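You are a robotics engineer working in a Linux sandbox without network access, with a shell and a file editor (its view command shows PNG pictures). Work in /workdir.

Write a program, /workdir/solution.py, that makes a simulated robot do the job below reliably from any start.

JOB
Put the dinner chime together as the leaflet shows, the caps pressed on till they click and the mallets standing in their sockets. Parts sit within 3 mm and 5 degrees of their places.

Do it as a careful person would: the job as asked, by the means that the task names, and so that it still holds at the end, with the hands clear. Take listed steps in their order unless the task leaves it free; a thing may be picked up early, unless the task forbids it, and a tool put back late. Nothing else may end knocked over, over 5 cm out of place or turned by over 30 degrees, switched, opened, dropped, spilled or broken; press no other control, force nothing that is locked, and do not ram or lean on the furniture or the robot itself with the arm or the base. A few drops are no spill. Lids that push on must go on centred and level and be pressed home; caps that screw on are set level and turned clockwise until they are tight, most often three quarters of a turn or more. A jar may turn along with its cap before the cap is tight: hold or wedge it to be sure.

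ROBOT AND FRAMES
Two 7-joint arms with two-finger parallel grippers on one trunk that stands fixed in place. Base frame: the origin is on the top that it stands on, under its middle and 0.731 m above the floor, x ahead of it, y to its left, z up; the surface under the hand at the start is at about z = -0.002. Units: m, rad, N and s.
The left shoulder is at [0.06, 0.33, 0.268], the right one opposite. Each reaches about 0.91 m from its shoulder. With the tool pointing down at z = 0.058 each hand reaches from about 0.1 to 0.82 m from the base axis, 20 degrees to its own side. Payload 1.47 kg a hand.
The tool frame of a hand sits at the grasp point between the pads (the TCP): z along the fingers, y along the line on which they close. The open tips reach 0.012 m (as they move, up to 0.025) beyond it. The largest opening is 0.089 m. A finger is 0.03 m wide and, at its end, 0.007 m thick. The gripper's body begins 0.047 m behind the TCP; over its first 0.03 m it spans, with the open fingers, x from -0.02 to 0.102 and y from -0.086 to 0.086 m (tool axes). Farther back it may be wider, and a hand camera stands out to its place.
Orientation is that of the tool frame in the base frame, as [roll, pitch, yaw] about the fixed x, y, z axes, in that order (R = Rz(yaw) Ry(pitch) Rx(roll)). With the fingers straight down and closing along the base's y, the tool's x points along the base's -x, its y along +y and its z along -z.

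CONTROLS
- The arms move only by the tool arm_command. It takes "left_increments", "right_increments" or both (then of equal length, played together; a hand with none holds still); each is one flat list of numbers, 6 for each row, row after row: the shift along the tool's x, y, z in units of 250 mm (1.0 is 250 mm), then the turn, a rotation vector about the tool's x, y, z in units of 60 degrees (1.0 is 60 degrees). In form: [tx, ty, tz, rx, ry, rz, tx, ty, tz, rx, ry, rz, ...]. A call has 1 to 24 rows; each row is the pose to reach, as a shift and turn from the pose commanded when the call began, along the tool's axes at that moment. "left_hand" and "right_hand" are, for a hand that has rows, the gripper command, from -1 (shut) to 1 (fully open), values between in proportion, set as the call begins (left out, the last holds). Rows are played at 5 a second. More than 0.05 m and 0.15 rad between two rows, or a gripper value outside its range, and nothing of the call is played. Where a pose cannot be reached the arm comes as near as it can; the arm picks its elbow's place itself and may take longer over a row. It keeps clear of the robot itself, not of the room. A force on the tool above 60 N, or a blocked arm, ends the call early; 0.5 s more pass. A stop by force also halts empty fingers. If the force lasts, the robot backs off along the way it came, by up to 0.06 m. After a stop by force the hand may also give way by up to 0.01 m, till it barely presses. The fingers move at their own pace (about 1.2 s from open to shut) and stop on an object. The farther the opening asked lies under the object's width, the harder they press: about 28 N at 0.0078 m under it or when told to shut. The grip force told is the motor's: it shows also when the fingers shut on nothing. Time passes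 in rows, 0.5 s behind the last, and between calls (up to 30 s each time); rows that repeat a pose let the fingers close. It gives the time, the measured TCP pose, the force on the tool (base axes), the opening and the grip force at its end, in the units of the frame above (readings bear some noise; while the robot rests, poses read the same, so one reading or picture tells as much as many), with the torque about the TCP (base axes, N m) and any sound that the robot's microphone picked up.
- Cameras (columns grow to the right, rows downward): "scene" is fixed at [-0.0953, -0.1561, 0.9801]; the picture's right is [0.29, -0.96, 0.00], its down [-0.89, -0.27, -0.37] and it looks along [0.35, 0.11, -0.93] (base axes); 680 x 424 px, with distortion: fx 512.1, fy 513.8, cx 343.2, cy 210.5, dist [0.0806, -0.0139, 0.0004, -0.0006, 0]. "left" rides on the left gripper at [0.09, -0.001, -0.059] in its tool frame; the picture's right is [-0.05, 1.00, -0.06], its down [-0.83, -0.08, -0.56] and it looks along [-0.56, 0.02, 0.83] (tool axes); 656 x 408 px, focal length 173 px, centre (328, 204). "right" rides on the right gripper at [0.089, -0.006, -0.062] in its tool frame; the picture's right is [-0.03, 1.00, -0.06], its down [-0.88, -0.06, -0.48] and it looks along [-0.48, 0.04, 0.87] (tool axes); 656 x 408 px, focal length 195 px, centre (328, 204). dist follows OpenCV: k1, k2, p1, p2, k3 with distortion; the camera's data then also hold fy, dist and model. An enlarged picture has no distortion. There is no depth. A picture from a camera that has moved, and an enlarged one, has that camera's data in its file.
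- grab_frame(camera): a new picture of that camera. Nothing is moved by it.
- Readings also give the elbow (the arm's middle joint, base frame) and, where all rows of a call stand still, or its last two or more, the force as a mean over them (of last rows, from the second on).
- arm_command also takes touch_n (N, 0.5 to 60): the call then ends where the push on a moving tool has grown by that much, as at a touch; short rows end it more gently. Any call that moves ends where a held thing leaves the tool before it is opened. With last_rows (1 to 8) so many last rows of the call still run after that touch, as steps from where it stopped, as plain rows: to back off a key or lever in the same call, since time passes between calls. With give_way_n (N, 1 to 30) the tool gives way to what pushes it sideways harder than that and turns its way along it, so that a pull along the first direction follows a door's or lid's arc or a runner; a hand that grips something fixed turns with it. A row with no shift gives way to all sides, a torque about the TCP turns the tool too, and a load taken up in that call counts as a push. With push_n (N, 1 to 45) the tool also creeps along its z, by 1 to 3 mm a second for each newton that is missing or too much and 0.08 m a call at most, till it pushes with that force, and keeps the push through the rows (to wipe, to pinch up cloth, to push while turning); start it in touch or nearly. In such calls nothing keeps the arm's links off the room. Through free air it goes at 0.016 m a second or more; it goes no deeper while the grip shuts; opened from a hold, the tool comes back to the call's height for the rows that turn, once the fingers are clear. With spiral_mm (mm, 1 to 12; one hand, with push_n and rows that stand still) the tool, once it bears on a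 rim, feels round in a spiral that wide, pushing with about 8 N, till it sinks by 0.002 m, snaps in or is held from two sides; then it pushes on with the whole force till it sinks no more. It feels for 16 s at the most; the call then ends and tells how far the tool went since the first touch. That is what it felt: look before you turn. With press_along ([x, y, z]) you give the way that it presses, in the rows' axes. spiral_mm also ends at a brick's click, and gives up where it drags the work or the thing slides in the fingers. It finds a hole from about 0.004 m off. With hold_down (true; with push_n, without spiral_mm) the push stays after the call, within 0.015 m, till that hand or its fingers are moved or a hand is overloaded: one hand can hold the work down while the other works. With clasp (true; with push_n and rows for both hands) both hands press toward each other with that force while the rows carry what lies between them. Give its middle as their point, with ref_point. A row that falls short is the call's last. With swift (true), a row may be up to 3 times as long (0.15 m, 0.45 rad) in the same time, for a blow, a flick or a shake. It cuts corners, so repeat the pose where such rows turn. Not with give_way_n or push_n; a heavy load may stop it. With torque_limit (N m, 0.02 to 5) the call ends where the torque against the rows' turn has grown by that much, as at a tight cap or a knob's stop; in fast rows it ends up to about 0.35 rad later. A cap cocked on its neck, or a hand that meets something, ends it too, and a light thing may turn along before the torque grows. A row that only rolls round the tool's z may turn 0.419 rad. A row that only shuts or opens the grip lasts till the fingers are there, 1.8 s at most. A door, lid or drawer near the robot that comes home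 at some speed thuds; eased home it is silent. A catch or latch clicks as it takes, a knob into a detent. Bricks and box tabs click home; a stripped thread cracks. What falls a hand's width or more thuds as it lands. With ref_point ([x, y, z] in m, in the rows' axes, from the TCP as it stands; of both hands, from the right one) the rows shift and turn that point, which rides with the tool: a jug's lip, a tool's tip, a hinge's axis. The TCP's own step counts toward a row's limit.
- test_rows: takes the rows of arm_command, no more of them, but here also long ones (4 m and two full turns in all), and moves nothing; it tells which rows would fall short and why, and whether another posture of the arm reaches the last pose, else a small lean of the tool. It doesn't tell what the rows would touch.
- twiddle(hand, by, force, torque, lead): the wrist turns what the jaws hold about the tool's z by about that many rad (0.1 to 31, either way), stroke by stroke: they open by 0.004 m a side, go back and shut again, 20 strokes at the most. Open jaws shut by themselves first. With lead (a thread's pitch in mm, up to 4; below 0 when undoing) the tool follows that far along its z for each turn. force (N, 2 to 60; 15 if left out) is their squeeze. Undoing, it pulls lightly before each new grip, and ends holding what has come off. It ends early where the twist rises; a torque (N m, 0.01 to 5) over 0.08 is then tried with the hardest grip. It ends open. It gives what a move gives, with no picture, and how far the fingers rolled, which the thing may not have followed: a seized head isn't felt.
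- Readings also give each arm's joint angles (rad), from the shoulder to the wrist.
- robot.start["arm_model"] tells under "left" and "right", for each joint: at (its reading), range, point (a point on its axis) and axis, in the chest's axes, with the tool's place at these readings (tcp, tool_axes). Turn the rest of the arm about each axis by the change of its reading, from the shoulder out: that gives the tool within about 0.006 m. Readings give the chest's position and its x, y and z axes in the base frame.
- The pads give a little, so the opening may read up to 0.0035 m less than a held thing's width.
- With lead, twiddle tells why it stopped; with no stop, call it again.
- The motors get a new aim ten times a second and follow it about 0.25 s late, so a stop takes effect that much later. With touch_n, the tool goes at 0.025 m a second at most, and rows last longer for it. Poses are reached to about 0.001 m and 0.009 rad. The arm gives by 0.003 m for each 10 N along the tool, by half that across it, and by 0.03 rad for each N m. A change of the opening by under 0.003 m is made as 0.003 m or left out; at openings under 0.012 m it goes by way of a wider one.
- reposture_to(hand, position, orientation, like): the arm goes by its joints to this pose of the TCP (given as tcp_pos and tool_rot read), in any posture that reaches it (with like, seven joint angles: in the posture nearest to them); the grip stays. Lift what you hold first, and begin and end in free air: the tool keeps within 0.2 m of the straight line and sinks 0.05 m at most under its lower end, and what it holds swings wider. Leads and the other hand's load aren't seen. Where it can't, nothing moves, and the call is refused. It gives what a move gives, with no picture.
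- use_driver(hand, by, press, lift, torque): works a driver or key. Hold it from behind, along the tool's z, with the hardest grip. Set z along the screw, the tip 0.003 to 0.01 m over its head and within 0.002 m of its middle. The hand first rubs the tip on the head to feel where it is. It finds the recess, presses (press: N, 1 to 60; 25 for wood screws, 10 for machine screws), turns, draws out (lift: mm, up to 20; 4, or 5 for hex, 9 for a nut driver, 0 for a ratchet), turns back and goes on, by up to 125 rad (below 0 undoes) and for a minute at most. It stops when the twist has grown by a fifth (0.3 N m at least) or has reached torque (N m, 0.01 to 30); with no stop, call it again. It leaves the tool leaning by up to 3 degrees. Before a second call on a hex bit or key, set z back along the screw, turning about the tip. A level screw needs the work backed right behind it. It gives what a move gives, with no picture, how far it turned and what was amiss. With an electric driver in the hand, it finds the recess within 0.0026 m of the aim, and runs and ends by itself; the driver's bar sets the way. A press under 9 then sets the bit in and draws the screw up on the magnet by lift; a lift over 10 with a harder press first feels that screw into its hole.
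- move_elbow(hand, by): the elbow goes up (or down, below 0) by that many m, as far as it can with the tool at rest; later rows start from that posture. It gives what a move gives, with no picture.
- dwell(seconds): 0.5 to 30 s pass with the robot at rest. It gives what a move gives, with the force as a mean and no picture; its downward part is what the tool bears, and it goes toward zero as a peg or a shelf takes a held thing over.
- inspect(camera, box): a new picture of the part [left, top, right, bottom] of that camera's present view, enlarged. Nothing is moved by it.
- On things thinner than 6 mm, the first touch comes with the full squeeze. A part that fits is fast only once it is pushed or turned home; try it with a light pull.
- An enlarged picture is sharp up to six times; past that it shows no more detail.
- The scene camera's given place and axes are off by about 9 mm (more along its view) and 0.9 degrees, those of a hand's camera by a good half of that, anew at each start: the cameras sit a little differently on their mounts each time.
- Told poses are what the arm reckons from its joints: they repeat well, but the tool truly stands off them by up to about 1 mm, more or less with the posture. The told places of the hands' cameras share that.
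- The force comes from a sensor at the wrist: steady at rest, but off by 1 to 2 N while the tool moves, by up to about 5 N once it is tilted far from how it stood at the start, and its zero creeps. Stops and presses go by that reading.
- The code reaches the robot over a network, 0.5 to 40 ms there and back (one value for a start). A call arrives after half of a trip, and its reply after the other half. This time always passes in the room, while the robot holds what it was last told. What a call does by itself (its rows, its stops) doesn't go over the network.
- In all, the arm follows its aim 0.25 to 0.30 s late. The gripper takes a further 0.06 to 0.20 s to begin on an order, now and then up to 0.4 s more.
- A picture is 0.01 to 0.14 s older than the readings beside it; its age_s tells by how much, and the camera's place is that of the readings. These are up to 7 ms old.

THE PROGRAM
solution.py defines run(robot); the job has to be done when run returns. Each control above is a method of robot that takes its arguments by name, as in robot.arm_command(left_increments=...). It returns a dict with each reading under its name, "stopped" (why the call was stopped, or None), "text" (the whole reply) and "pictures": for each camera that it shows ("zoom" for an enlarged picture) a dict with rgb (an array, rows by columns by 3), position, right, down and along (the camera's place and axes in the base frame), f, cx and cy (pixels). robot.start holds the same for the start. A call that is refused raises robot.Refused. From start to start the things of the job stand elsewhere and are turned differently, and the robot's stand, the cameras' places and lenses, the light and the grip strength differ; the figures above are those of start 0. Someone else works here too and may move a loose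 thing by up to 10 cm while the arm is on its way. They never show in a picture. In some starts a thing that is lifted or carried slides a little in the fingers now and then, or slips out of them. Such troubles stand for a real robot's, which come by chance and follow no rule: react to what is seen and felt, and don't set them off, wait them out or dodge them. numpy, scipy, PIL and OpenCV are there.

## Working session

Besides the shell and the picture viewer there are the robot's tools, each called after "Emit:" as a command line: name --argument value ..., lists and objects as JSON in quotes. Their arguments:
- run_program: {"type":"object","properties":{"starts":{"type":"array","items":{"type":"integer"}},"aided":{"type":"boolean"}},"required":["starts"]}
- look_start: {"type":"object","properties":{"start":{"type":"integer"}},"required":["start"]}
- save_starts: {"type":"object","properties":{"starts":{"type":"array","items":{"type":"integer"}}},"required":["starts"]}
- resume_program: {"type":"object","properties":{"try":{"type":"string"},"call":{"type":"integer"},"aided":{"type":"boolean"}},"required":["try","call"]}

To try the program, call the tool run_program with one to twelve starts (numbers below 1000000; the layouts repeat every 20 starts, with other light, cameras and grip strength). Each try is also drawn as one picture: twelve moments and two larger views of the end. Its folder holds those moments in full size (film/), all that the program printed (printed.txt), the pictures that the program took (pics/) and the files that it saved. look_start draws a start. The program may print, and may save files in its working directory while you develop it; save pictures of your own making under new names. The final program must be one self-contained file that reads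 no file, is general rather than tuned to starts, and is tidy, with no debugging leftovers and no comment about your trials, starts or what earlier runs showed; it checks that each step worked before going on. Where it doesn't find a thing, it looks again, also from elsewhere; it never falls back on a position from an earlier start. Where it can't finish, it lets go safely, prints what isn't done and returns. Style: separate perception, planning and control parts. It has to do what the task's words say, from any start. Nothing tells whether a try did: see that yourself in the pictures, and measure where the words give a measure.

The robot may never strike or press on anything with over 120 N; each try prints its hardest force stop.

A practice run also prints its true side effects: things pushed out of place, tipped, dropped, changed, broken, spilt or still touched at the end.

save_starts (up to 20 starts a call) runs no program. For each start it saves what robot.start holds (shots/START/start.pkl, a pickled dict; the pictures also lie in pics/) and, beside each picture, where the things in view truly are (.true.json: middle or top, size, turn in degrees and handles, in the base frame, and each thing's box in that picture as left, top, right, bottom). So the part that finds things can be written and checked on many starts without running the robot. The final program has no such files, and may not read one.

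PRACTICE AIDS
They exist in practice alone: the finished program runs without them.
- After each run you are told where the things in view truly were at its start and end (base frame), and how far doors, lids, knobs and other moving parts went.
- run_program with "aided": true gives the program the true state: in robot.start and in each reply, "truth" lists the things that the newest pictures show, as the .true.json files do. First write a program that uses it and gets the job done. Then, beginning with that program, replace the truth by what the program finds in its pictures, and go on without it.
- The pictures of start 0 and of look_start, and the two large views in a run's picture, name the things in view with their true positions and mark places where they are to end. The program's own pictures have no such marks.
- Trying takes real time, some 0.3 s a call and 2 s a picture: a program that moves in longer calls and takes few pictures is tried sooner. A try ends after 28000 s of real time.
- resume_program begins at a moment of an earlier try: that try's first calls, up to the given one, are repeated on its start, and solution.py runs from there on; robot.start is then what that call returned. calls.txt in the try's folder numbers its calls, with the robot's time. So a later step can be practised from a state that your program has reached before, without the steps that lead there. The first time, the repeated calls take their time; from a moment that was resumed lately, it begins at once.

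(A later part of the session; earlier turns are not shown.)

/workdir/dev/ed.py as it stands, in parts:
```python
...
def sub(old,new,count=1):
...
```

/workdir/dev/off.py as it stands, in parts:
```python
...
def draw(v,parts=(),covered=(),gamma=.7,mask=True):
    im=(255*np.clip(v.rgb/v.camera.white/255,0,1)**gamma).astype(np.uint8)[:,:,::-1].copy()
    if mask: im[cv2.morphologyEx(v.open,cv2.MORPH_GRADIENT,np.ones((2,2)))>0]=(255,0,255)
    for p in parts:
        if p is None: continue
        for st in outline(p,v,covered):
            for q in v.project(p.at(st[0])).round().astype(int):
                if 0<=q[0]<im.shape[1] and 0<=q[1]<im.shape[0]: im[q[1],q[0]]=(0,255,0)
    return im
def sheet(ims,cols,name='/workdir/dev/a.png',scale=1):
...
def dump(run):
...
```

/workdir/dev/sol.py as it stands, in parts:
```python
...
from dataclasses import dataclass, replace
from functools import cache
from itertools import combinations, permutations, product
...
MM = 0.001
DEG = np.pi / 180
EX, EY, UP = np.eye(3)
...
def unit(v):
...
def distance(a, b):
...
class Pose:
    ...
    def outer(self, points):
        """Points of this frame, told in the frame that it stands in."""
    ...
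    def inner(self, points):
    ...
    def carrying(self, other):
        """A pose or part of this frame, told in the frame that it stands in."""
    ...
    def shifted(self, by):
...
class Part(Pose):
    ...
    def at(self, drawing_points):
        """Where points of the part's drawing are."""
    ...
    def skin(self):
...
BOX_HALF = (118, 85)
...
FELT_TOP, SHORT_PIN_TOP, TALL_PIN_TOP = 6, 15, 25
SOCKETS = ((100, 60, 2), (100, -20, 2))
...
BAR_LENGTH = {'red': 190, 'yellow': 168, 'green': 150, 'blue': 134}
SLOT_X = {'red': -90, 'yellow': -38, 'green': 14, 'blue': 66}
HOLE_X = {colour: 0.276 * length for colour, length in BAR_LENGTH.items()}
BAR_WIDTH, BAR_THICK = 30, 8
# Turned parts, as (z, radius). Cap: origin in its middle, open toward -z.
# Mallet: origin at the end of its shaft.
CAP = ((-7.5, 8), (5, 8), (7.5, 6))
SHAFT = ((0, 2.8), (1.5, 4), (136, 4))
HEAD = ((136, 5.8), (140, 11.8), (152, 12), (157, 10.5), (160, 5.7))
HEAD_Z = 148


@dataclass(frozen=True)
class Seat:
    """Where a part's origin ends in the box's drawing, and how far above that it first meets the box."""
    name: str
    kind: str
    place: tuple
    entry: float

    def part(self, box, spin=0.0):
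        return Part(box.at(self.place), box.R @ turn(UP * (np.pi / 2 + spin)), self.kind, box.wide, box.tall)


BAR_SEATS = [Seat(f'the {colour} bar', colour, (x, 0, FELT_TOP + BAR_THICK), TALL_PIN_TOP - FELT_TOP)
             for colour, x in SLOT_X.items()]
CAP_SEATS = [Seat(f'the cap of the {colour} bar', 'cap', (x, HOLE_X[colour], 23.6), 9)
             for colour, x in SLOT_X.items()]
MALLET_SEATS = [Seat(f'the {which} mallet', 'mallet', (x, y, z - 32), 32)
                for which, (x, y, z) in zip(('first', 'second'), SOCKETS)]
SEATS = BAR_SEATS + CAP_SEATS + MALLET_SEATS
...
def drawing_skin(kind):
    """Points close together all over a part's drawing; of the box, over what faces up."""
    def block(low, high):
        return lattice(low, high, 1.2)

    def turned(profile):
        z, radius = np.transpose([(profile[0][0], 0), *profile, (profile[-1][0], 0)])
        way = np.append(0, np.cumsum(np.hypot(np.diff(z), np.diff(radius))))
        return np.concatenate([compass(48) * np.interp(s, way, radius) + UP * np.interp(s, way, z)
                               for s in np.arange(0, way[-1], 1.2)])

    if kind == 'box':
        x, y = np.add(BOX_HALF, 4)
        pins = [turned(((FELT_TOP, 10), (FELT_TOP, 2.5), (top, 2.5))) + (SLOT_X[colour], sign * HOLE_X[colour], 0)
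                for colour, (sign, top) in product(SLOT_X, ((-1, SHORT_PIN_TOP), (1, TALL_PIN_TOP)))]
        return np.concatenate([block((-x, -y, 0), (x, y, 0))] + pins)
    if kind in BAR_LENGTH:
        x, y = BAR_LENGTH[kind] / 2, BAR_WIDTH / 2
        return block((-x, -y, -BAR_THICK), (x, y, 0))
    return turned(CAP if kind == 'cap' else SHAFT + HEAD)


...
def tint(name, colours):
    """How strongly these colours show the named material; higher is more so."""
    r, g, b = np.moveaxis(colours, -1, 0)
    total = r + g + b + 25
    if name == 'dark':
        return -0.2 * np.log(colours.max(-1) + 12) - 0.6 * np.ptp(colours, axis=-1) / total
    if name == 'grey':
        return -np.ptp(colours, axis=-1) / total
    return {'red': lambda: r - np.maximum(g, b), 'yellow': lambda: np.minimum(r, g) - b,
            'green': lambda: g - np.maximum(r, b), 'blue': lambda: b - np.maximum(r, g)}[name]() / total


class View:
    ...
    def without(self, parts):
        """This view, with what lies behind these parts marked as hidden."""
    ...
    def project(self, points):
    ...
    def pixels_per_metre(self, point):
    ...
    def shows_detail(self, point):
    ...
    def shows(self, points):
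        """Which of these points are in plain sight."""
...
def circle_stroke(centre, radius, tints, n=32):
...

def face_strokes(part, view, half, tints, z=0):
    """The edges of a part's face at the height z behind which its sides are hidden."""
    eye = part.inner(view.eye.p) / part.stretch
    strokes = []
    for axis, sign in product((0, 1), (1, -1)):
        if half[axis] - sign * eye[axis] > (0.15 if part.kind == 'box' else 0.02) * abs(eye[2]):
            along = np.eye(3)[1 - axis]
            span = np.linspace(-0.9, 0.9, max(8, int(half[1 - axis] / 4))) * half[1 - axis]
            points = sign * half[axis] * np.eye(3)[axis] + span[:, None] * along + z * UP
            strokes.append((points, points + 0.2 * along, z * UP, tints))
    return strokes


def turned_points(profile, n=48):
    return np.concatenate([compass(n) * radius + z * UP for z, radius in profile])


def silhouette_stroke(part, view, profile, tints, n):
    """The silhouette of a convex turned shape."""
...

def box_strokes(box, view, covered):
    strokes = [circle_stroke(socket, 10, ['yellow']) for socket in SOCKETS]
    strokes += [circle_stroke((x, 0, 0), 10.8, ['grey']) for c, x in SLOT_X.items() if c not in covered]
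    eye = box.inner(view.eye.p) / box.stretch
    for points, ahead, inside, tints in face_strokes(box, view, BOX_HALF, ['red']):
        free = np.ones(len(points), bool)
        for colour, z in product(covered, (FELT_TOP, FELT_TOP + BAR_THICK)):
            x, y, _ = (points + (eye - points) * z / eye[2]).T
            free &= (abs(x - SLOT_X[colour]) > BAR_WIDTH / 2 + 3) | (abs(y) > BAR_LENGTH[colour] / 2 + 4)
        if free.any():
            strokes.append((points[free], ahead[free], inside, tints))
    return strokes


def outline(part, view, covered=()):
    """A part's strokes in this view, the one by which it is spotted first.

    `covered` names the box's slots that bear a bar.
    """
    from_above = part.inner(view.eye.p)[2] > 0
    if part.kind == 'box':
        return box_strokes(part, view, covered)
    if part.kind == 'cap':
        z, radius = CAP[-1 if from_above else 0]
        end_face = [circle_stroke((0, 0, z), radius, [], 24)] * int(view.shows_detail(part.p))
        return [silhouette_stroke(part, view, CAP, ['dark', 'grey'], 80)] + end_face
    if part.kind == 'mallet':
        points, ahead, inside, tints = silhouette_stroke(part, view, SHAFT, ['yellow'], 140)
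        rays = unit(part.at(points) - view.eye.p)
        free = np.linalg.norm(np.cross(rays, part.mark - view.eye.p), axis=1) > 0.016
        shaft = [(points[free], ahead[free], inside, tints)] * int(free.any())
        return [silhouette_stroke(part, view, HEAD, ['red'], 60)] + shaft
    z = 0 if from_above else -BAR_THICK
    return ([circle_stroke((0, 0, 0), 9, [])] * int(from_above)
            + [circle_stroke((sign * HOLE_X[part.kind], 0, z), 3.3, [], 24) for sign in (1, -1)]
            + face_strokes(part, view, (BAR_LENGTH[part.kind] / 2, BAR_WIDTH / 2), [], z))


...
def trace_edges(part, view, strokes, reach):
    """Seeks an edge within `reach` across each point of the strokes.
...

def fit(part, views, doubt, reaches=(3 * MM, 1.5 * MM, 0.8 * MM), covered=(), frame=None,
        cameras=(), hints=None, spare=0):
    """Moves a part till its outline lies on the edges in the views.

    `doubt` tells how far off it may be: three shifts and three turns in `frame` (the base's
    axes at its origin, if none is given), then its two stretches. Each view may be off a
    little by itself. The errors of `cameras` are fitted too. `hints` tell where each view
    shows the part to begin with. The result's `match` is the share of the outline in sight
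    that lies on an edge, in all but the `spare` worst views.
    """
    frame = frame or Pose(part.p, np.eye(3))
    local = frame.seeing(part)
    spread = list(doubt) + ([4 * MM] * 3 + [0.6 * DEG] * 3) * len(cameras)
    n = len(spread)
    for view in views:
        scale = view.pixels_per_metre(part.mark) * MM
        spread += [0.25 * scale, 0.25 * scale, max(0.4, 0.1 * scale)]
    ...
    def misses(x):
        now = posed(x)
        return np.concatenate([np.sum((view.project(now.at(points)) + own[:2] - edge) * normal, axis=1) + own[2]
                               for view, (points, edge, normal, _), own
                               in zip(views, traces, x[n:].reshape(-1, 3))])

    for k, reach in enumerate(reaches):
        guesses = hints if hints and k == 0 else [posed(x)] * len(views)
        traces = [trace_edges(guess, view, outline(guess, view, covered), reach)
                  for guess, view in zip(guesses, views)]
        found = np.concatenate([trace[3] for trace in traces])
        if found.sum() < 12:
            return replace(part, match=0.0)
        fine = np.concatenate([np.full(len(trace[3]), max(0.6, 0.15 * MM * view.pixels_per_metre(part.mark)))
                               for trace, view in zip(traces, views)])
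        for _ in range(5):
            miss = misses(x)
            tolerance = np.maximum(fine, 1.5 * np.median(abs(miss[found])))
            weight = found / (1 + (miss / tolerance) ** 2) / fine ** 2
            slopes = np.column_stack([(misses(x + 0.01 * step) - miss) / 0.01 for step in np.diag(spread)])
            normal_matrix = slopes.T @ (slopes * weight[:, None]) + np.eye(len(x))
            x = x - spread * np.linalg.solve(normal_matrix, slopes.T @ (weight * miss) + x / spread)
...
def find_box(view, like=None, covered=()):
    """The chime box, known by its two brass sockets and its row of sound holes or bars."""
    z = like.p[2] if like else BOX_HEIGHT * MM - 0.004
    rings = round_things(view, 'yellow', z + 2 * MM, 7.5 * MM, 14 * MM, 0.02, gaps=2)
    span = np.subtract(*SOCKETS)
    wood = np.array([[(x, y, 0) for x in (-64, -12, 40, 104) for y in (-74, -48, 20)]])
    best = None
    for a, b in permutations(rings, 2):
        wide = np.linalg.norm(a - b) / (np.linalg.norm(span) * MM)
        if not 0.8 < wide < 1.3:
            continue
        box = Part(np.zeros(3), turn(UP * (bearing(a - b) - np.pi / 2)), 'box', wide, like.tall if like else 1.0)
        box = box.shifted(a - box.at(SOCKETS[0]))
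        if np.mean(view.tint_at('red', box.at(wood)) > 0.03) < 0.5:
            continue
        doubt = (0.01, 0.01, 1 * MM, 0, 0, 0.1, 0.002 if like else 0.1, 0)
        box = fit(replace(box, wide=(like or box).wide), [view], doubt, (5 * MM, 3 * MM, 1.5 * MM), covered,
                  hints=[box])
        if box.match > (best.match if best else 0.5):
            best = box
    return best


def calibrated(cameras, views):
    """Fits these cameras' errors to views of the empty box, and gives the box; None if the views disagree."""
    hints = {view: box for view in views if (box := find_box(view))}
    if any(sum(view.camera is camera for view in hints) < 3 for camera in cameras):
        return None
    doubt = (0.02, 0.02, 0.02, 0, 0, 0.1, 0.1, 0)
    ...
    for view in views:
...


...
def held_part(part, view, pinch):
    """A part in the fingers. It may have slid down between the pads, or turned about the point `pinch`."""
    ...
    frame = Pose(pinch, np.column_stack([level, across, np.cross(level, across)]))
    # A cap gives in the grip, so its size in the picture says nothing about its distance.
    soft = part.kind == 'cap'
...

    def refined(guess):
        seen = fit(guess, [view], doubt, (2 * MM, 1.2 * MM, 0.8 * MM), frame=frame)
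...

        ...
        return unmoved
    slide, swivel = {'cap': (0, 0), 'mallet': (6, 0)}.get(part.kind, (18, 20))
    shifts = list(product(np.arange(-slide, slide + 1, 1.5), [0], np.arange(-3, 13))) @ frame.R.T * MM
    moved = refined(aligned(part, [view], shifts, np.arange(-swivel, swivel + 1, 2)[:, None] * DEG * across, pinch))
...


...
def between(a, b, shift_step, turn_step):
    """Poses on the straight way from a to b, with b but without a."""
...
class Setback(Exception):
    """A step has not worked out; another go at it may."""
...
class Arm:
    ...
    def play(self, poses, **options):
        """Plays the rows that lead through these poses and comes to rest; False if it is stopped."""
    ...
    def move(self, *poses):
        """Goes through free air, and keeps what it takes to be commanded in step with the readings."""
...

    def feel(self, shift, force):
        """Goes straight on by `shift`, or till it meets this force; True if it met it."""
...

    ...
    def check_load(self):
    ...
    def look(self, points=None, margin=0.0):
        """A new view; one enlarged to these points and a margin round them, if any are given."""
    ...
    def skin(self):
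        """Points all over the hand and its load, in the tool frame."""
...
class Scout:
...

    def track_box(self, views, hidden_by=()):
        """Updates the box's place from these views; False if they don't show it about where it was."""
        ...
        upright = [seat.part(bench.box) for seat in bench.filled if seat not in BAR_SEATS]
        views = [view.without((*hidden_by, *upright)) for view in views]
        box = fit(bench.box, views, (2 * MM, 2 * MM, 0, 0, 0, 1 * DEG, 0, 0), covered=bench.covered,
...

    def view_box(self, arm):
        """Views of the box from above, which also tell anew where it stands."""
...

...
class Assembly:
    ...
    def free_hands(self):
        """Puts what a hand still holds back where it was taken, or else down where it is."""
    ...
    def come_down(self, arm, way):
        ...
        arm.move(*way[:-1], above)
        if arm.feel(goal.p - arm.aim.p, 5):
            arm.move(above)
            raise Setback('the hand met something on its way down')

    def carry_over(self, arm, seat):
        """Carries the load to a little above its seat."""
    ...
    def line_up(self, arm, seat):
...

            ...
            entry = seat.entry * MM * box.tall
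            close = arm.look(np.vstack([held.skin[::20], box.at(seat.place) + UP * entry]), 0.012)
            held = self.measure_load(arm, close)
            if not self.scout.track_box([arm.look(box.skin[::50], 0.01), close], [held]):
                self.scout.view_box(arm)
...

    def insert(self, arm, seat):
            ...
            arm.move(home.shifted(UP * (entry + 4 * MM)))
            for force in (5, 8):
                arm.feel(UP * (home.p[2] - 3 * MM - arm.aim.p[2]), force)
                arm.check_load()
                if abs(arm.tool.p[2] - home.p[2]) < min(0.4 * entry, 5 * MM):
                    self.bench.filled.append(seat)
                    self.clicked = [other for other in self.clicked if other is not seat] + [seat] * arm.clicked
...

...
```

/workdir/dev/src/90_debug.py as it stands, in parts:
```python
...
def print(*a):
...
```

View /workdir/dev/a.png

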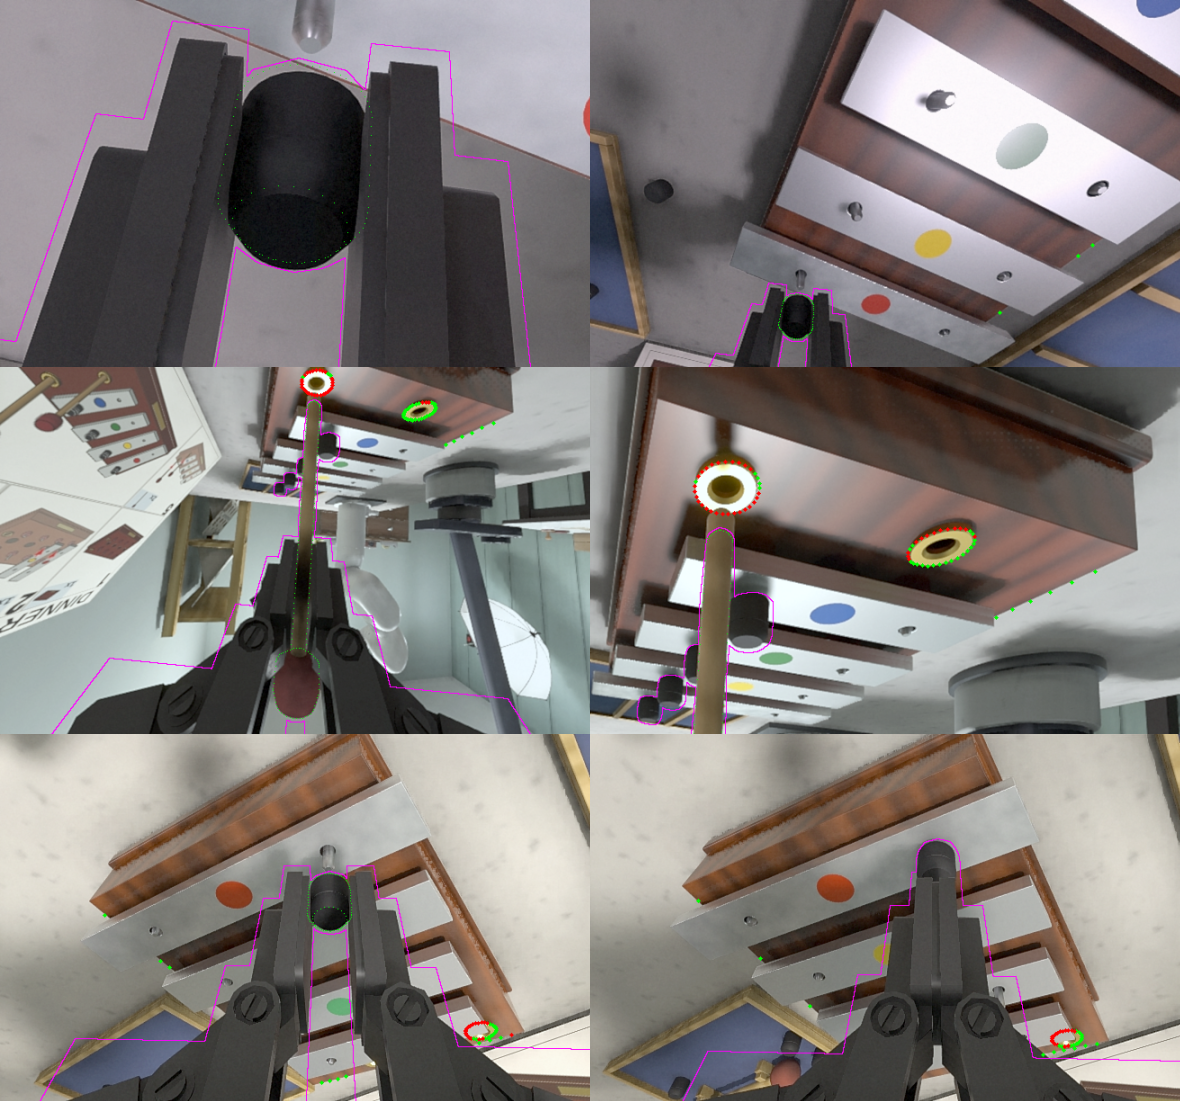

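```bash
cd /workdir/dev
cat > e24.py <<'EOF'
from ed import *
sub("from functools import cache","from functools import cache, partial")
sub('''HEAD_Z = 148
''','''HEAD_Z = 148
PIN_END = ((TALL_PIN_TOP - 9, 2.5), (TALL_PIN_TOP - 2, 2.5), (TALL_PIN_TOP, 1.3))
''')
sub('''    if name == 'grey':
''','''    if name == 'light':
        return 0.1 * np.log(total)
    if name == 'grey':
''')
block('''def face_strokes(''','''def turned_points(''','''def face_strokes(part, view, centre, half, tints, overhang=0.02):
    """The edges of a level face of a part's drawing behind which its sides are hidden."""
    eye = part.inner(view.eye.p) / part.stretch - centre
    strokes = []
    for axis, sign in product((0, 1), (1, -1)):
        if half[axis] - sign * eye[axis] > overhang * abs(eye[2]):
            along = np.eye(3)[1 - axis]
            span = np.linspace(-0.9, 0.9, max(8, int(half[1 - axis] / 4))) * half[1 - axis]
            points = centre + sign * half[axis] * np.eye(3)[axis] + span[:, None] * along
            strokes.append((points, points + 0.2 * along, np.array(centre, float), tints))
    return strokes


def trimmed(stroke, keep):
    """A list that holds the stroke with only some of its points, or nothing if none is kept."""
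    points, ahead, inside, tints = stroke
    return [(points[keep], ahead[keep], inside, tints)] if keep.any() else []


''')
block('''def box_strokes(''','''    if part.kind == 'cap':
        z, radius''','''def box_strokes(box, view, covered=(), with_bars=False):
    """The box's strokes while the slots `covered` bear their bars, which have some play there."""
    strokes = [circle_stroke(socket, 10, ['yellow', 'light']) for socket in SOCKETS]
    for colour, x in SLOT_X.items():
        if colour not in covered:
            strokes.append(circle_stroke((x, 0, 0), 10.8, ['grey']))
            continue
        if with_bars:
            spot = (x, 0, FELT_TOP + BAR_THICK)
            strokes += [circle_stroke(spot, 9, [])] + face_strokes(box, view, spot, BAR_HALF[colour][::-1], [])
        pin = np.array([x, HOLE_X[colour], 0])
        if view.shows_detail(box.at(pin)):
            points, ahead, inside, _ = silhouette_stroke(replace(box, p=box.at(pin)), view, PIN_END, [], 50)
            strokes += trimmed((points + pin, ahead + pin, inside + pin, []), points[:, 2] > PIN_END[0][0] + 0.5)
    eye = box.inner(view.eye.p) / box.stretch
    for stroke in face_strokes(box, view, (0, 0, 0), BOX_HALF, ['red'], overhang=0.15):
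        free = np.ones(len(stroke[0]), bool)
        for colour, z in product(covered, (FELT_TOP, FELT_TOP + BAR_THICK)):
            sighted = stroke[0] + (eye - stroke[0]) * z / eye[2] - SLOT_X[colour] * EX
            free &= (abs(sighted[:, :2]) > np.add(BAR_HALF[colour][::-1], 3.5)).any(1)
        strokes += trimmed(stroke, free)
    return strokes


def outline(part, view):
    """A part's strokes in this view, the one by which it is spotted first."""
    from_above = part.inner(view.eye.p)[2] > 0
    if part.kind == 'box':
        return box_strokes(part, view)
''')
block('''        points, ahead, inside, tints = silhouette_stroke(part, view, SHAFT''','''    z = 0 if from_above''','''        shaft = silhouette_stroke(part, view, SHAFT, ['yellow'], 140)
        rays = unit(part.at(shaft[0]) - view.eye.p)
        beside_head = np.linalg.norm(np.cross(rays, part.mark - view.eye.p), axis=1) > 0.016
        return [silhouette_stroke(part, view, HEAD, ['red'], 60)] + trimmed(shaft, beside_head)
''')
sub("face_strokes(part, view, (BAR_LENGTH[part.kind] / 2, BAR_WIDTH / 2), [], z))","face_strokes(part, view, (0, 0, z), BAR_HALF[part.kind], []))")
sub('''BAR_WIDTH, BAR_THICK = 30, 8
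''','''BAR_WIDTH, BAR_THICK = 30, 8
BAR_HALF = {colour: (length / 2, BAR_WIDTH / 2) for colour, length in BAR_LENGTH.items()}
''')
sub("        x, y = BAR_LENGTH[kind] / 2, BAR_WIDTH / 2\n","        x, y = BAR_HALF[kind]\n")
sub("0.8 * MM), covered=(), frame=None,","0.8 * MM), strokes_of=outline, frame=None,")
sub("outline(guess, view, covered), reach)","strokes_of(guess, view), reach)")
sub('''(5 * MM, 3 * MM, 1.5 * MM), covered,
                  hints=[box])''','''(5 * MM, 3 * MM, 1.5 * MM),
                  partial(box_strokes, covered=covered, with_bars=True), hints=[box])''')
sub('''def calibrated(cameras, views):''','''def tracked(box, views, covered):
    """The box where these views show it; None if that isn't about where it was."""
    rough = fit(box, views, (2 * MM, 2 * MM, 0, 0, 0, 1 * DEG, 0, 0), (3 * MM, 2 * MM, 1.2 * MM),
                partial(box_strokes, covered=covered, with_bars=True), spare=len(views) // 2, play=0.4 * MM)
    if rough.match < 0.6:
        return None
    if distance(rough.skin, box.skin).max() > 1.5 * MM:
        box = rough
    fine = fit(box, views, (0.7 * MM, 0.7 * MM, 0, 0, 0, 0.3 * DEG, 0, 0), (1.5 * MM, 1 * MM, 0.6 * MM),
               partial(box_strokes, covered=covered), spare=len(views) // 2)
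    return fine if fine.match > 0.6 else replace(box, match=rough.match)


def calibrated(cameras, views):''')
sub("cameras=(), hints=None, spare=0):","cameras=(), hints=None, spare=0, play=0.15 * MM):")
sub("max(0.6, 0.15 * MM * view.pixels_per_metre(part.mark)))","max(0.6, play * view.pixels_per_metre(part.mark)))")
sub("that lies on an edge, in all but the `spare` worst views.","that lies on an edge, within twice `play`, in all but the `spare` worst views.")
block('''        views = [view.without((*hidden_by''','''    def view_box(self''','''        box = tracked(bench.box, [view.without((*hidden_by, *upright)) for view in views], bench.covered)
        bench.box = box or bench.box
        return box is not None

''')
EOF
python e24.py; sed -i 's/for st in outline(p,v,covered):/for st in (box_strokes(p,v,covered,True) if p.kind=="box" else outline(p,v)):/' off.py
cat > t26.py <<'EOF'
from off import *
import sol
ims=[];log=[]
f0=sol.fit
def f(*a,**k): r=f0(*a,**k); log.append(r); return r
sol.fit=f
for run in ['009_start0','010_start3','010_start4','017_start1','017_start2','017_start4','017_start5','018_start1','018_start6','018_start8']:
    d,cams,V=dump(run); seen=set()
    for k,e in enumerate(d['views'][:-1]):
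        if not e['load'] or d['views'][k-1]['load'] or len(e['filled']) in seen or len(e['filled'])<3: continue
        seen.add(len(e['filled']))
        v,w=V[k],V[k+1]; held=w.tool.carrying(v.load); hid=[held]+[s.part(v.box) for s in v.filled if s not in BAR_SEATS]
        vs=[w.without(hid),v.without(hid)]; seat=[s for s in SEATS if s not in v.filled][0]; out=[]
        for sh in ((0,0,0),(1,1,0),(-2,1,0),(0,-2.5,0),(9,0,0),(0,30,0)):
            log.clear(); r=tracked(v.box.shifted(np.array(sh)*MM),vs,v.covered)
            out.append('/'.join(f'{x.match*100:.0f}' for x in log)+(' %4.1f %4.1f'%tuple((r.at(seat.place)-v.box.at(seat.place))[:2]*1000) if r else ''))
            if sh==(0,0,0) and seat.kind=='cap' and r:
                im=draw(vs[1],[r],v.covered,mask=False); u,q=v.project(r.at(seat.place)).astype(int)
                ims.append(cv2.resize(cv2.copyMakeBorder(im,80,80,50,50,0)[q:q+110,u:u+100],None,fx=1.6,fy=1.6))
        print(run[:3],run[9:],k,seat.kind,' | '.join(out))
sheet(ims,7)
EOF
python t26.py
```

```text
009 0 56 blue 98/96 -0.1  0.3 | 98/99  0.2  0.7 | 98/97 -0.1  0.4 | 98/97 -0.1  0.4 | 35 | 25
009 0 63 cap 97/70 -1.8 -2.1 | 97/70 -1.8 -2.1 | 97/70 -1.8 -2.1 | 97/70 -1.8 -2.1 | 30 | 21
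009 0 68 cap 94/90  0.0  1.0 | 94/92  0.1  1.0 | 94/90  0.0  1.0 | 50 | 31 | 37
009 0 73 cap 87/77 -0.5  1.8 | 87/74 -0.4  1.8 | 83/74 -0.4  1.8 | 78/77 -0.5  1.7 | 37 | 27
009 0 78 cap 93/81  0.2 -0.6 | 94/81  0.2 -0.6 | 93/81  0.2 -0.6 | 94/81  0.2 -0.6 | 28 | 34
009 0 85 mallet 40 | 40 | 40 | 0 | 0 | 0
009 0 102 mallet 97/95  0.3 -0.1 | 97/100  0.3 -0.2 | 97/100  0.3 -0.2 | 97/100  0.3 -0.2 | 48 | 29
010 3 53 blue 96/97  0.7  0.2 | 96/97  0.7  0.2 | 95/97  0.7  0.2 | 96/97  0.7  0.2 | 35 | 20
010 3 60 cap 85/71 -0.0  0.5 | 85/71 -0.0  0.5 | 86/54 -2.0  1.0 | 85/71 -0.0  0.5 | 39 | 33
010 3 65 cap 89/85  0.5 -0.6 | 88/73  0.5 -0.1 | 89/85  0.6 -0.6 | 88/85  0.6 -0.6 | 33 | 41
010 3 74 cap 91/96 -0.3  0.2 | 90/96 -0.3  0.3 | 91/96 -0.3  0.3 | 91/96 -0.3  0.3 | 33 | 66/41  0.0 30.0
010 3 87 cap 94/98  0.3 -0.3 | 95/98  0.4 -0.3 | 94/98  0.4 -0.3 | 95/98  0.4 -0.3 | 57 | 46
010 3 97 mallet 98/100 -0.2 -0.4 | 98/100 -0.3 -0.4 | 98/100 -0.3 -0.4 | 98/100 -0.3 -0.4 | 48 | 0
010 3 102 mallet 100/98  0.1  0.1 | 100/98  0.1  0.1 | 100/98  0.1  0.1 | 100/98  0.1  0.1 | 45 | 32
010 4 165 blue 98/98 -0.1 -0.3 | 98/98 -0.1 -0.3 | 98/98 -0.1 -0.3 | 98/98 -0.1 -0.3 | 27 | 23
010 4 172 cap 86/94  0.3 -0.3 | 94/68  0.6  1.4 | 87/94  0.3 -0.3 | 88/94  0.3 -0.3 | 60/38 10.2  3.0 | 32
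010 4 177 cap 96/85 -0.7  0.2 | 96/85 -0.7  0.2 | 97/85 -0.7  0.2 | 96/85 -0.7  0.2 | 54 | 29
010 4 184 cap 92/85  0.5  0.3 | 92/85  0.5  0.3 | 92/85  0.6  0.3 | 92/85  0.6  0.3 | 43 | 33
010 4 191 cap 90/85  0.4  0.6 | 89/89  0.5  0.6 | 89/86  0.5  0.6 | 37 | 40 | 27
010 4 200 mallet 100/100 -0.0 -0.2 | 100/100  0.1 -0.1 | 100/100 -0.0 -0.1 | 100/100 -0.0 -0.1 | 37 | 25
017 1 57 blue 86/95 -0.3 -0.0 | 86/95 -0.3 -0.0 | 86/95 -0.3 -0.0 | 86/95 -0.3 -0.0 | 36 | 24
017 1 66 cap 92/81  1.7  0.4 | 92/81  1.7  0.4 | 92/81  1.7  0.4 | 91/81  1.7  0.4 | 30 | 39
017 2 60 blue 97/100  1.0 -0.1 | 97/100  1.1 -0.1 | 98/100  1.1 -0.2 | 97/100  1.1 -0.2 | 41 | 34
017 2 69 cap 85/100  0.9  0.1 | 85/100  0.9  0.1 | 86/100  0.9  0.1 | 85/100  0.9  0.1 | 36 | 41
017 4 57 blue 99/100 -0.1  0.1 | 99/100 -0.1  0.1 | 99/100 -0.1  0.1 | 99/100 -0.1  0.1 | 27 | 24
017 4 66 cap 90/100  0.4 -0.0 | 90/68  1.0  0.7 | 90/100  0.5 -0.0 | 90/100  0.5 -0.0 | 39 | 29
017 5 66 blue 98/100 -0.3 -0.2 | 98/100 -0.2 -0.2 | 98/100 -0.2 -0.3 | 98/100 -0.2 -0.3 | 41 | 36
017 5 75 cap 100/87  0.7 -0.4 | 80/83  0.9 -0.3 | 81/83  0.9 -0.4 | 80/80  0.9 -0.4 | 52 | 69/50 -0.5 28.6
018 1 55 blue 95/97  0.5  0.1 | 95/94  0.5  0.1 | 95/96  0.5  0.1 | 96/96  0.5  0.1 | 26 | 13
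018 1 64 cap 100/100  2.0 -0.2 | 100/100  2.0 -0.2 | 100/100  2.0 -0.2 | 100/100  2.0 -0.2 | 34 | 19
018 6 71 blue 92/100  0.0 -0.3 | 92/100 -0.0 -0.3 | 91/100 -0.0 -0.3 | 93/100 -0.0 -0.3 | 37 | 40
018 6 80 cap 76/97  0.5  0.1 | 76/97  0.5  0.2 | 77/97  0.5  0.1 | 76/94  0.5  0.0 | 33 | 82/53  0.0 30.0
018 6 111 cap 83/75  0.3 -0.3 | 83/75  0.3 -0.3 | 83/75  0.3 -0.3 | 83/75  0.3 -0.3 | 30 | 62/62  1.1 29.5
018 6 118 cap 82/89 -0.0  0.0 | 82/90 -0.1  0.1 | 82/90 -0.1  0.1 | 84/81  0.7 -0.6 | 37 | 29
018 6 125 cap 95/99 -0.4  0.3 | 95/99 -0.4  0.3 | 95/99 -0.4  0.3 | 95/99 -0.4  0.3 | 30 | 25
018 6 134 mallet 84/90  0.1 -0.2 | 84/91  0.1 -0.2 | 84/90  0.1 -0.2 | 84/80  0.0 -0.8 | 41 | 42
018 6 201 mallet 91/88 -0.1 -0.6 | 92/88 -0.1 -0.6 | 92/88 -0.1 -0.6 | 91/88 -0.1 -0.6 | 49 | 55
018 8 57 blue 98/100  0.2  0.1 | 98/100  0.1  0.0 | 98/100  0.1  0.0 | 98/100  0.1  0.0 | 18 | 40
018 8 66 cap 88/88  0.3 -0.1 | 88/88  0.2 -0.0 | 88/88  0.2 -0.0 | 87/88  0.2 -0.0 | 39 | 29
```

View /workdir/dev/a.png

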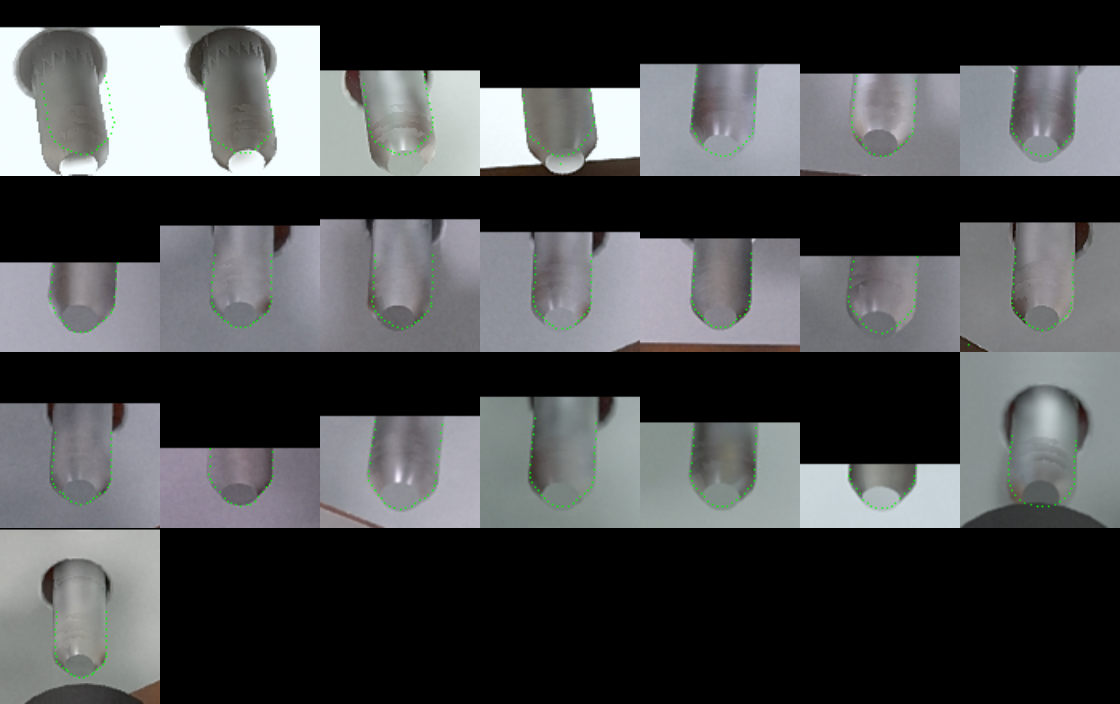

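```bash
cd /workdir/dev && cat > e25.py <<'EOF'
from ed import *
sub('''points[:, 2] > PIN_END[0][0] + 0.5)
''','''points[:, 2] > PIN_END[0][0] + 0.5)
            strokes.append(circle_stroke(pin + TALL_PIN_TOP * UP, PIN_END[-1][1], [], 16))
''')
block('''def tracked(''','''def calibrated(''','''def tracked(box, covered, views, close_views=()):
    """The box where these views show it; None if they tell that it isn't about where it was."""
    all_strokes = partial(box_strokes, covered=covered, with_bars=True)
    if sum(view.shows(box.at(stroke[0])).sum() for view in views for stroke in all_strokes(box, view)) < 40:
        return box
    rough = fit(box, views, (2 * MM, 2 * MM, 0, 0, 0, 1 * DEG, 0, 0), (3 * MM, 2 * MM, 1.2 * MM),
                all_strokes, spare=len(views) // 2, play=0.4 * MM)
    if rough.match < 0.6:
        return None
    views = [*views, *close_views]
    fine = fit(rough, views, (0.6 * MM, 0.6 * MM, 0, 0, 0, 0.2 * DEG, 0, 0), (1 * MM, 0.7 * MM, 0.5 * MM),
               partial(box_strokes, covered=covered), spare=len(views) // 2)
    return fine if fine.match > 0.6 else rough


''')
block('''    def track_box(self''','''    def view_box(self''','''    def track_box(self, views, close_views=(), hidden_by=()):
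        """Updates the box's place from these views; False if it isn't about where it was."""
        bench = self.bench
        hidden_by = [*hidden_by, *(seat.part(bench.box) for seat in bench.filled if seat not in BAR_SEATS)]
        box = tracked(bench.box, bench.covered,
                      *([view.without(hidden_by) for view in some] for some in (views, close_views)))
        bench.box = box or bench.box
        return box is not None

''')
sub("track_box([arm.look(box.skin[::50], 0.01), close], [held])","track_box([arm.look(box.skin[::50], 0.01)], [close], [held])")
sub("box.at(seat.place) + UP * entry]), 0.012)","box.at(seat.place)]), 0.012)")
# held parts
block('''    # A cap gives in the grip''','''    def refined(guess):''','''    # A part's width in the picture says little about its distance, and a cap even gives in the grip.
    slide, swivel, doubt = {
        'cap': (0, 0, (0.4 * MM, 0.4 * MM, 1.2 * MM, 0.4 * DEG, 0.4 * DEG, 0.4 * DEG, 0.05, 0.05)),
        'mallet': (6, 0, (0.8 * MM, 0.3 * MM, 1.2 * MM, 0.3 * DEG, 1 * DEG, 0.3 * DEG, 0.05, 0)),
    }.get(part.kind, (18, 20, (1.2 * MM, 0.4 * MM, 1.2 * MM, 0.4 * DEG, 2 * DEG, 0.4 * DEG, 0, 0)))

''')
sub('''    slide, swivel = {'cap': (0, 0), 'mallet': (6, 0)}.get(part.kind, (18, 20))
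''','')
sub("np.arange(-3, 13))) @ frame.R.T","np.arange(-8, 13))) @ frame.R.T")
# touches
block('''    def feel(self, shift, force):''','''        if met:''','''    def feel(self, shift, force, pace=2 * MM):
        """Goes straight on by `shift`, `pace` a row, or till it meets this force; True if it met it."""
        start, way = self.aim, unit(shift)
        met = not self.play(between(start, start.shifted(shift), pace, 1), touch_n=force)
''')
sub("if arm.feel(goal.p - arm.aim.p, 5):","if arm.feel(goal.p - arm.aim.p, 5, 4 * MM):")
sub('''    """Where a part's origin ends in the box's drawing, and how far above that it first meets the box."""''',
'''    """Where a part's origin ends in the box's drawing, how far above that it first meets the box,
    and within what height of it the part has surely gone in."""''')
sub('''    entry: float

''','''    entry: float
    slack: float

''')
sub("TALL_PIN_TOP - FELT_TOP)\n","TALL_PIN_TOP - FELT_TOP, 4.5)\n")
sub("23.6), 9)","23.6), 9, 3.6)")
sub("(x, y, z - 32), 32)","(x, y, z - 32), 32, 10)")
block('''            for force in (5, 8):''','''                    self.bench.filled.append(seat)''','''            for force in (5, 8):
                met = arm.feel(UP * (home.p[2] - (seat.slack + 2) * MM - arm.aim.p[2]), force)
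                arm.check_load()
                if met and abs(arm.tool.p[2] - home.p[2]) < seat.slack * MM:
''')
sub('''            arm.move(above)
        raise Setback('it does not go down')''','''            arm.move(above)
        self.free_hands()
        self.scout.view_box(arm)
        raise Setback('it does not go down')''')
EOF
python e25.py; sed -i 's/r=tracked(v.box.shifted(np.array(sh)\*MM),vs,v.covered)/r=tracked(v.box.shifted(np.array(sh)*MM),v.covered,vs[:1],vs[1:])/; s/or len(e\[.filled.\])<3/or len(e["filled"])<4/; s/(0,0,0),(1,1,0),(-2,1,0),(0,-2.5,0)/(0,0,0),(-2,1,0)/' t26.py; python t26.py; python t22.py 9
```

```text
009 0 63 cap 97/67 -2.3 -2.3 | 97/67 -2.1 -2.4 | 32 | 22
009 0 68 cap 94/90  0.1  1.0 | 94/90  0.1  1.0 | 32 | 21
009 0 73 cap 85/81 -0.6  1.8 | 82/80 -0.6  1.8 | 37 | 28
009 0 78 cap 92/81  0.3 -0.7 | 91/81  0.2 -0.7 | 30 | 26
009 0 85 mallet   0.0  0.0 |  -2.0  1.0 |   9.0  0.0 |   0.0 30.0
009 0 102 mallet 97/100  0.3 -0.3 | 99/100  0.3 -0.3 | 43 | 31
010 3 60 cap 85/71 -0.0  0.5 | 85/71 -0.0  0.5 | 39 | 34
010 3 65 cap 91/66  0.5 -0.4 | 91/62  0.5 -0.4 | 33 | 39
010 3 74 cap 90/96 -0.3  0.3 | 91/96 -0.3  0.3 | 31 | 27
010 3 87 cap 94/98  0.4 -0.2 | 94/98  0.4 -0.2 | 41 | 28
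010 3 97 mallet 98/100 -0.3 -0.4 | 98/100 -0.4 -0.4 | 50 |   0.0 30.0
010 3 102 mallet 99/98  0.1  0.1 | 99/98  0.0  0.1 | 43 | 33
010 4 172 cap 89/67  0.3  0.3 | 90/67  0.3  0.5 | 43 | 33
010 4 177 cap 97/85 -0.7  0.2 | 97/85 -0.7  0.2 | 26 | 29
010 4 184 cap 92/84  0.6  0.3 | 92/84  0.6  0.3 | 23 | 23
010 4 191 cap 93/88  0.5  0.7 | 91/88  0.5  0.7 | 40 | 14
010 4 200 mallet 100/100  0.0 -0.1 | 100/100  0.0 -0.1 | 31 | 24
017 1 66 cap 92/94  1.7  0.4 | 92/94  1.7  0.4 | 28 | 39
017 2 69 cap 85/100  0.9  0.1 | 85/100  0.9  0.1 | 34 | 39
017 4 66 cap 90/92  0.5 -0.0 | 90/92  0.5 -0.0 | 40 | 29
017 5 75 cap 79/51  2.7 -0.1 | 79/52  2.7 -0.1 | 51 | 41
018 1 64 cap 100/98  2.0 -0.2 | 100/98  2.0 -0.2 | 36 | 18
018 6 80 cap 77/94  0.5  0.0 | 76/94  0.5  0.0 | 32 | 33
018 6 111 cap 82/94  0.2 -0.3 | 83/94  0.2 -0.3 | 31 | 31
018 6 118 cap 82/75  0.6 -0.3 | 81/88  0.0  0.1 | 36 | 21
018 6 125 cap 95/100 -0.4  0.3 | 95/100 -0.4  0.3 | 32 | 28
018 6 134 mallet 83/97  0.1 -0.2 | 82/96  0.1 -0.2 | 35 | 26
018 6 201 mallet 92/88 -0.1 -0.5 | 93/88 -0.1 -0.5 | 53 | 56
018 8 66 cap 88/90  0.1 -0.0 | 88/88  0.1 -0.0 | 37 | 25
009_start0 51 green 0 [ 1.5  0.4 -1.2] 0.99
009_start0 51 green 3 [ 1.5  0.3 -1.3] 0.99
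009_start0 51 green 7 [ 1.4  0.3 -1.2] 0.99
009_start0 56 blue 0 [ 1.6 -0.3 -0.8] 0.93
009_start0 56 blue 3 [ 1.7 -0.3 -1. ] 0.94
009_start0 56 blue 7 [ 1.6 -0.3 -0.8] 0.93
009_start0 93 mallet 3 [-1.7  0.3 -1.3] 0.67
009_start0 93 mallet 7 [-1.5  0.4 -0.8] 0.67
010_start3 97 mallet 3 [-0.7  0.1 -2.2] 0.68
010_start4 200 mallet 7 [ 1.3 -0.2  2.7] 0.78
018_start6 125 cap 3 [ 1.4 -0.3 -2.1] 0.97
018_start6 134 mallet 0 [-3.6 -0.4 -7.4] 0.85
018_start6 134 mallet 3 [-0.2 -0.4 -3.3] 0.75
018_start6 134 mallet 7 [-0.  -0.4 -5.6] 0.74
018_start6 157 mallet 0 [-5.4 -0.3 -5.1] 0.76
018_start6 157 mallet 3 [-0.3 -0.3 -5.6] 0.73
018_start6 157 mallet 7 [ 0.1 -0.3 -8.3] 0.76
018_start6 165 mallet 0 [-6.3 -0.5 -7.9] 0.83
018_start6 165 mallet 3 [-6.6 -0.5 -8.3] 0.83
018_start6 165 mallet 7 [-6.3 -0.5 -7.9] 0.83
018_start6 201 mallet 0 [ 0.2 -0.  -4.4] 0.84
018_start6 201 mallet 3 [ 1.1 -0.  -3.6] 0.81
018_start6 201 mallet 7 [ 0.2 -0.  -4.4] 0.84
018_start6 271 mallet 7 [ 0.5  0.2 -7.3] 0.7
('bar', 0) 47 mean [ 0.43  0.16 -0.2   0.23  0.98] sd [0.5  0.51 0.47 0.11 0.02] minmatch 0.92
('bar', 3) 47 mean [ 0.44  0.16 -0.28  0.23  0.98] sd [0.52 0.51 0.5  0.1  0.03] minmatch 0.89
('bar', 7) 47 mean [ 0.37  0.16 -0.15  0.23  0.98] sd [0.56 0.51 0.52 0.1  0.03] minmatch 0.9
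('cap', 0) 57 mean [ 0.17  0.12 -0.23  0.34  0.94] sd [0.4  0.38 0.51 0.18 0.06] minmatch 0.73
('cap', 3) 57 mean [ 0.21  0.12 -0.29  0.33  0.94] sd [0.45 0.37 0.57 0.18 0.06] minmatch 0.73
('cap', 7) 57 mean [ 0.17  0.12 -0.23  0.34  0.94] sd [0.41 0.38 0.54 0.17 0.06] minmatch 0.73
('mallet', 0) 12 mean [-1.54  0.1  -2.01  0.34  0.75] sd [2.17 0.37 3.09 0.25 0.06] minmatch 0.69
('mallet', 3) 12 mean [-1.06  0.07 -2.84  0.39  0.73] sd [1.85 0.36 2.05 0.18 0.05] minmatch 0.67
('mallet', 7) 12 mean [-0.48  0.1  -2.6   0.29  0.74] sd [1.9  0.38 3.74 0.28 0.05] minmatch 0.67
```

```bash
cd /workdir/dev && cat > t27.py <<'EOF'
from off import *
import sol
log=[]
f0=sol.fit
def f(*a,**k): r=f0(*a,**k); log.append(r); return r
sol.fit=f
ims=[]
for run,k in (('009_start0',63),('009_start0',73),('017_start5',75),('017_start1',66)):
    d,cams,V=dump(run); v,w=V[k],V[k+1]; hid=[w.tool.carrying(v.load)]+[s.part(v.box) for s in v.filled if s not in BAR_SEATS]
    seat=[s for s in SEATS if s not in v.filled][0]
    log.clear(); tracked(v.box,v.covered,[w.without(hid)],[v.without(hid)])
    print(run,k,[((r.at(seat.place)-v.box.at(seat.place))@v.tool.R*1000).round(1) for r in log])
d,cams,V=dump('018_start6')
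for k in (134,201):
    v=V[k]; p=v.tool.carrying(v.load); log.clear(); r=held_part(p,v,v.tool.outer(v.pinch))
    t=min([t for t in v.truth if t['name']=='chime mallet'],key=lambda t:distance(t['centre'],p.at((0,0,80))))
    print(k,[(((x.at((0,0,80))-t['centre'])*1000).round(1),round(x.match,2)) for x in [p]+log])
    for x in [p]+log:
        im=cv2.resize(draw(v,[],gamma=.5),None,fx=2,fy=2,interpolation=cv2.INTER_CUBIC)
        pts,edge,n,found=trace_edges(x,v,outline(x,v),1.2*MM)
        for q,e,ff in zip(v.project(x.at(pts)),edge,found): cv2.circle(im,tuple((2*q+.5).round().astype(int)),1,(0,255,0) if ff and distance(q,e)<1.5 else (0,0,255),-1)
        u=int(v.project(p.mark)[0]*2); ims.append(im[:,u-90:u+110])
sheet(ims,6)
EOF
python t27.py
```

```text
009_start0 63 [array([ 1. ,  2.7, -0. ]), array([ 0.6,  3.2, -0. ])]
009_start0 73 [array([0.8, 0.7, 0. ]), array([1.4, 1.4, 0. ])]
017_start5 75 [array([ 2.4,  1.2, -0.7]), array([ 2.5,  1.5, -0.7])]
017_start1 66 [array([-0.4,  1.9, -0. ]), array([-0.7,  1.5, -0. ])]
134 [(array([ 0.3, -0.1, -0.6]), 0.87), (array([ 0.4, -0.2, -0.6]), 0.72), (array([-0.3,  3.7,  7.4]), 0.85)]
201 [(array([-0.1,  0.5,  0.3]), 0.89), (array([-0.1,  0.3, -0.2]), 0.74), (array([-0. ,  0.2,  4.4]), 0.84)]
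```

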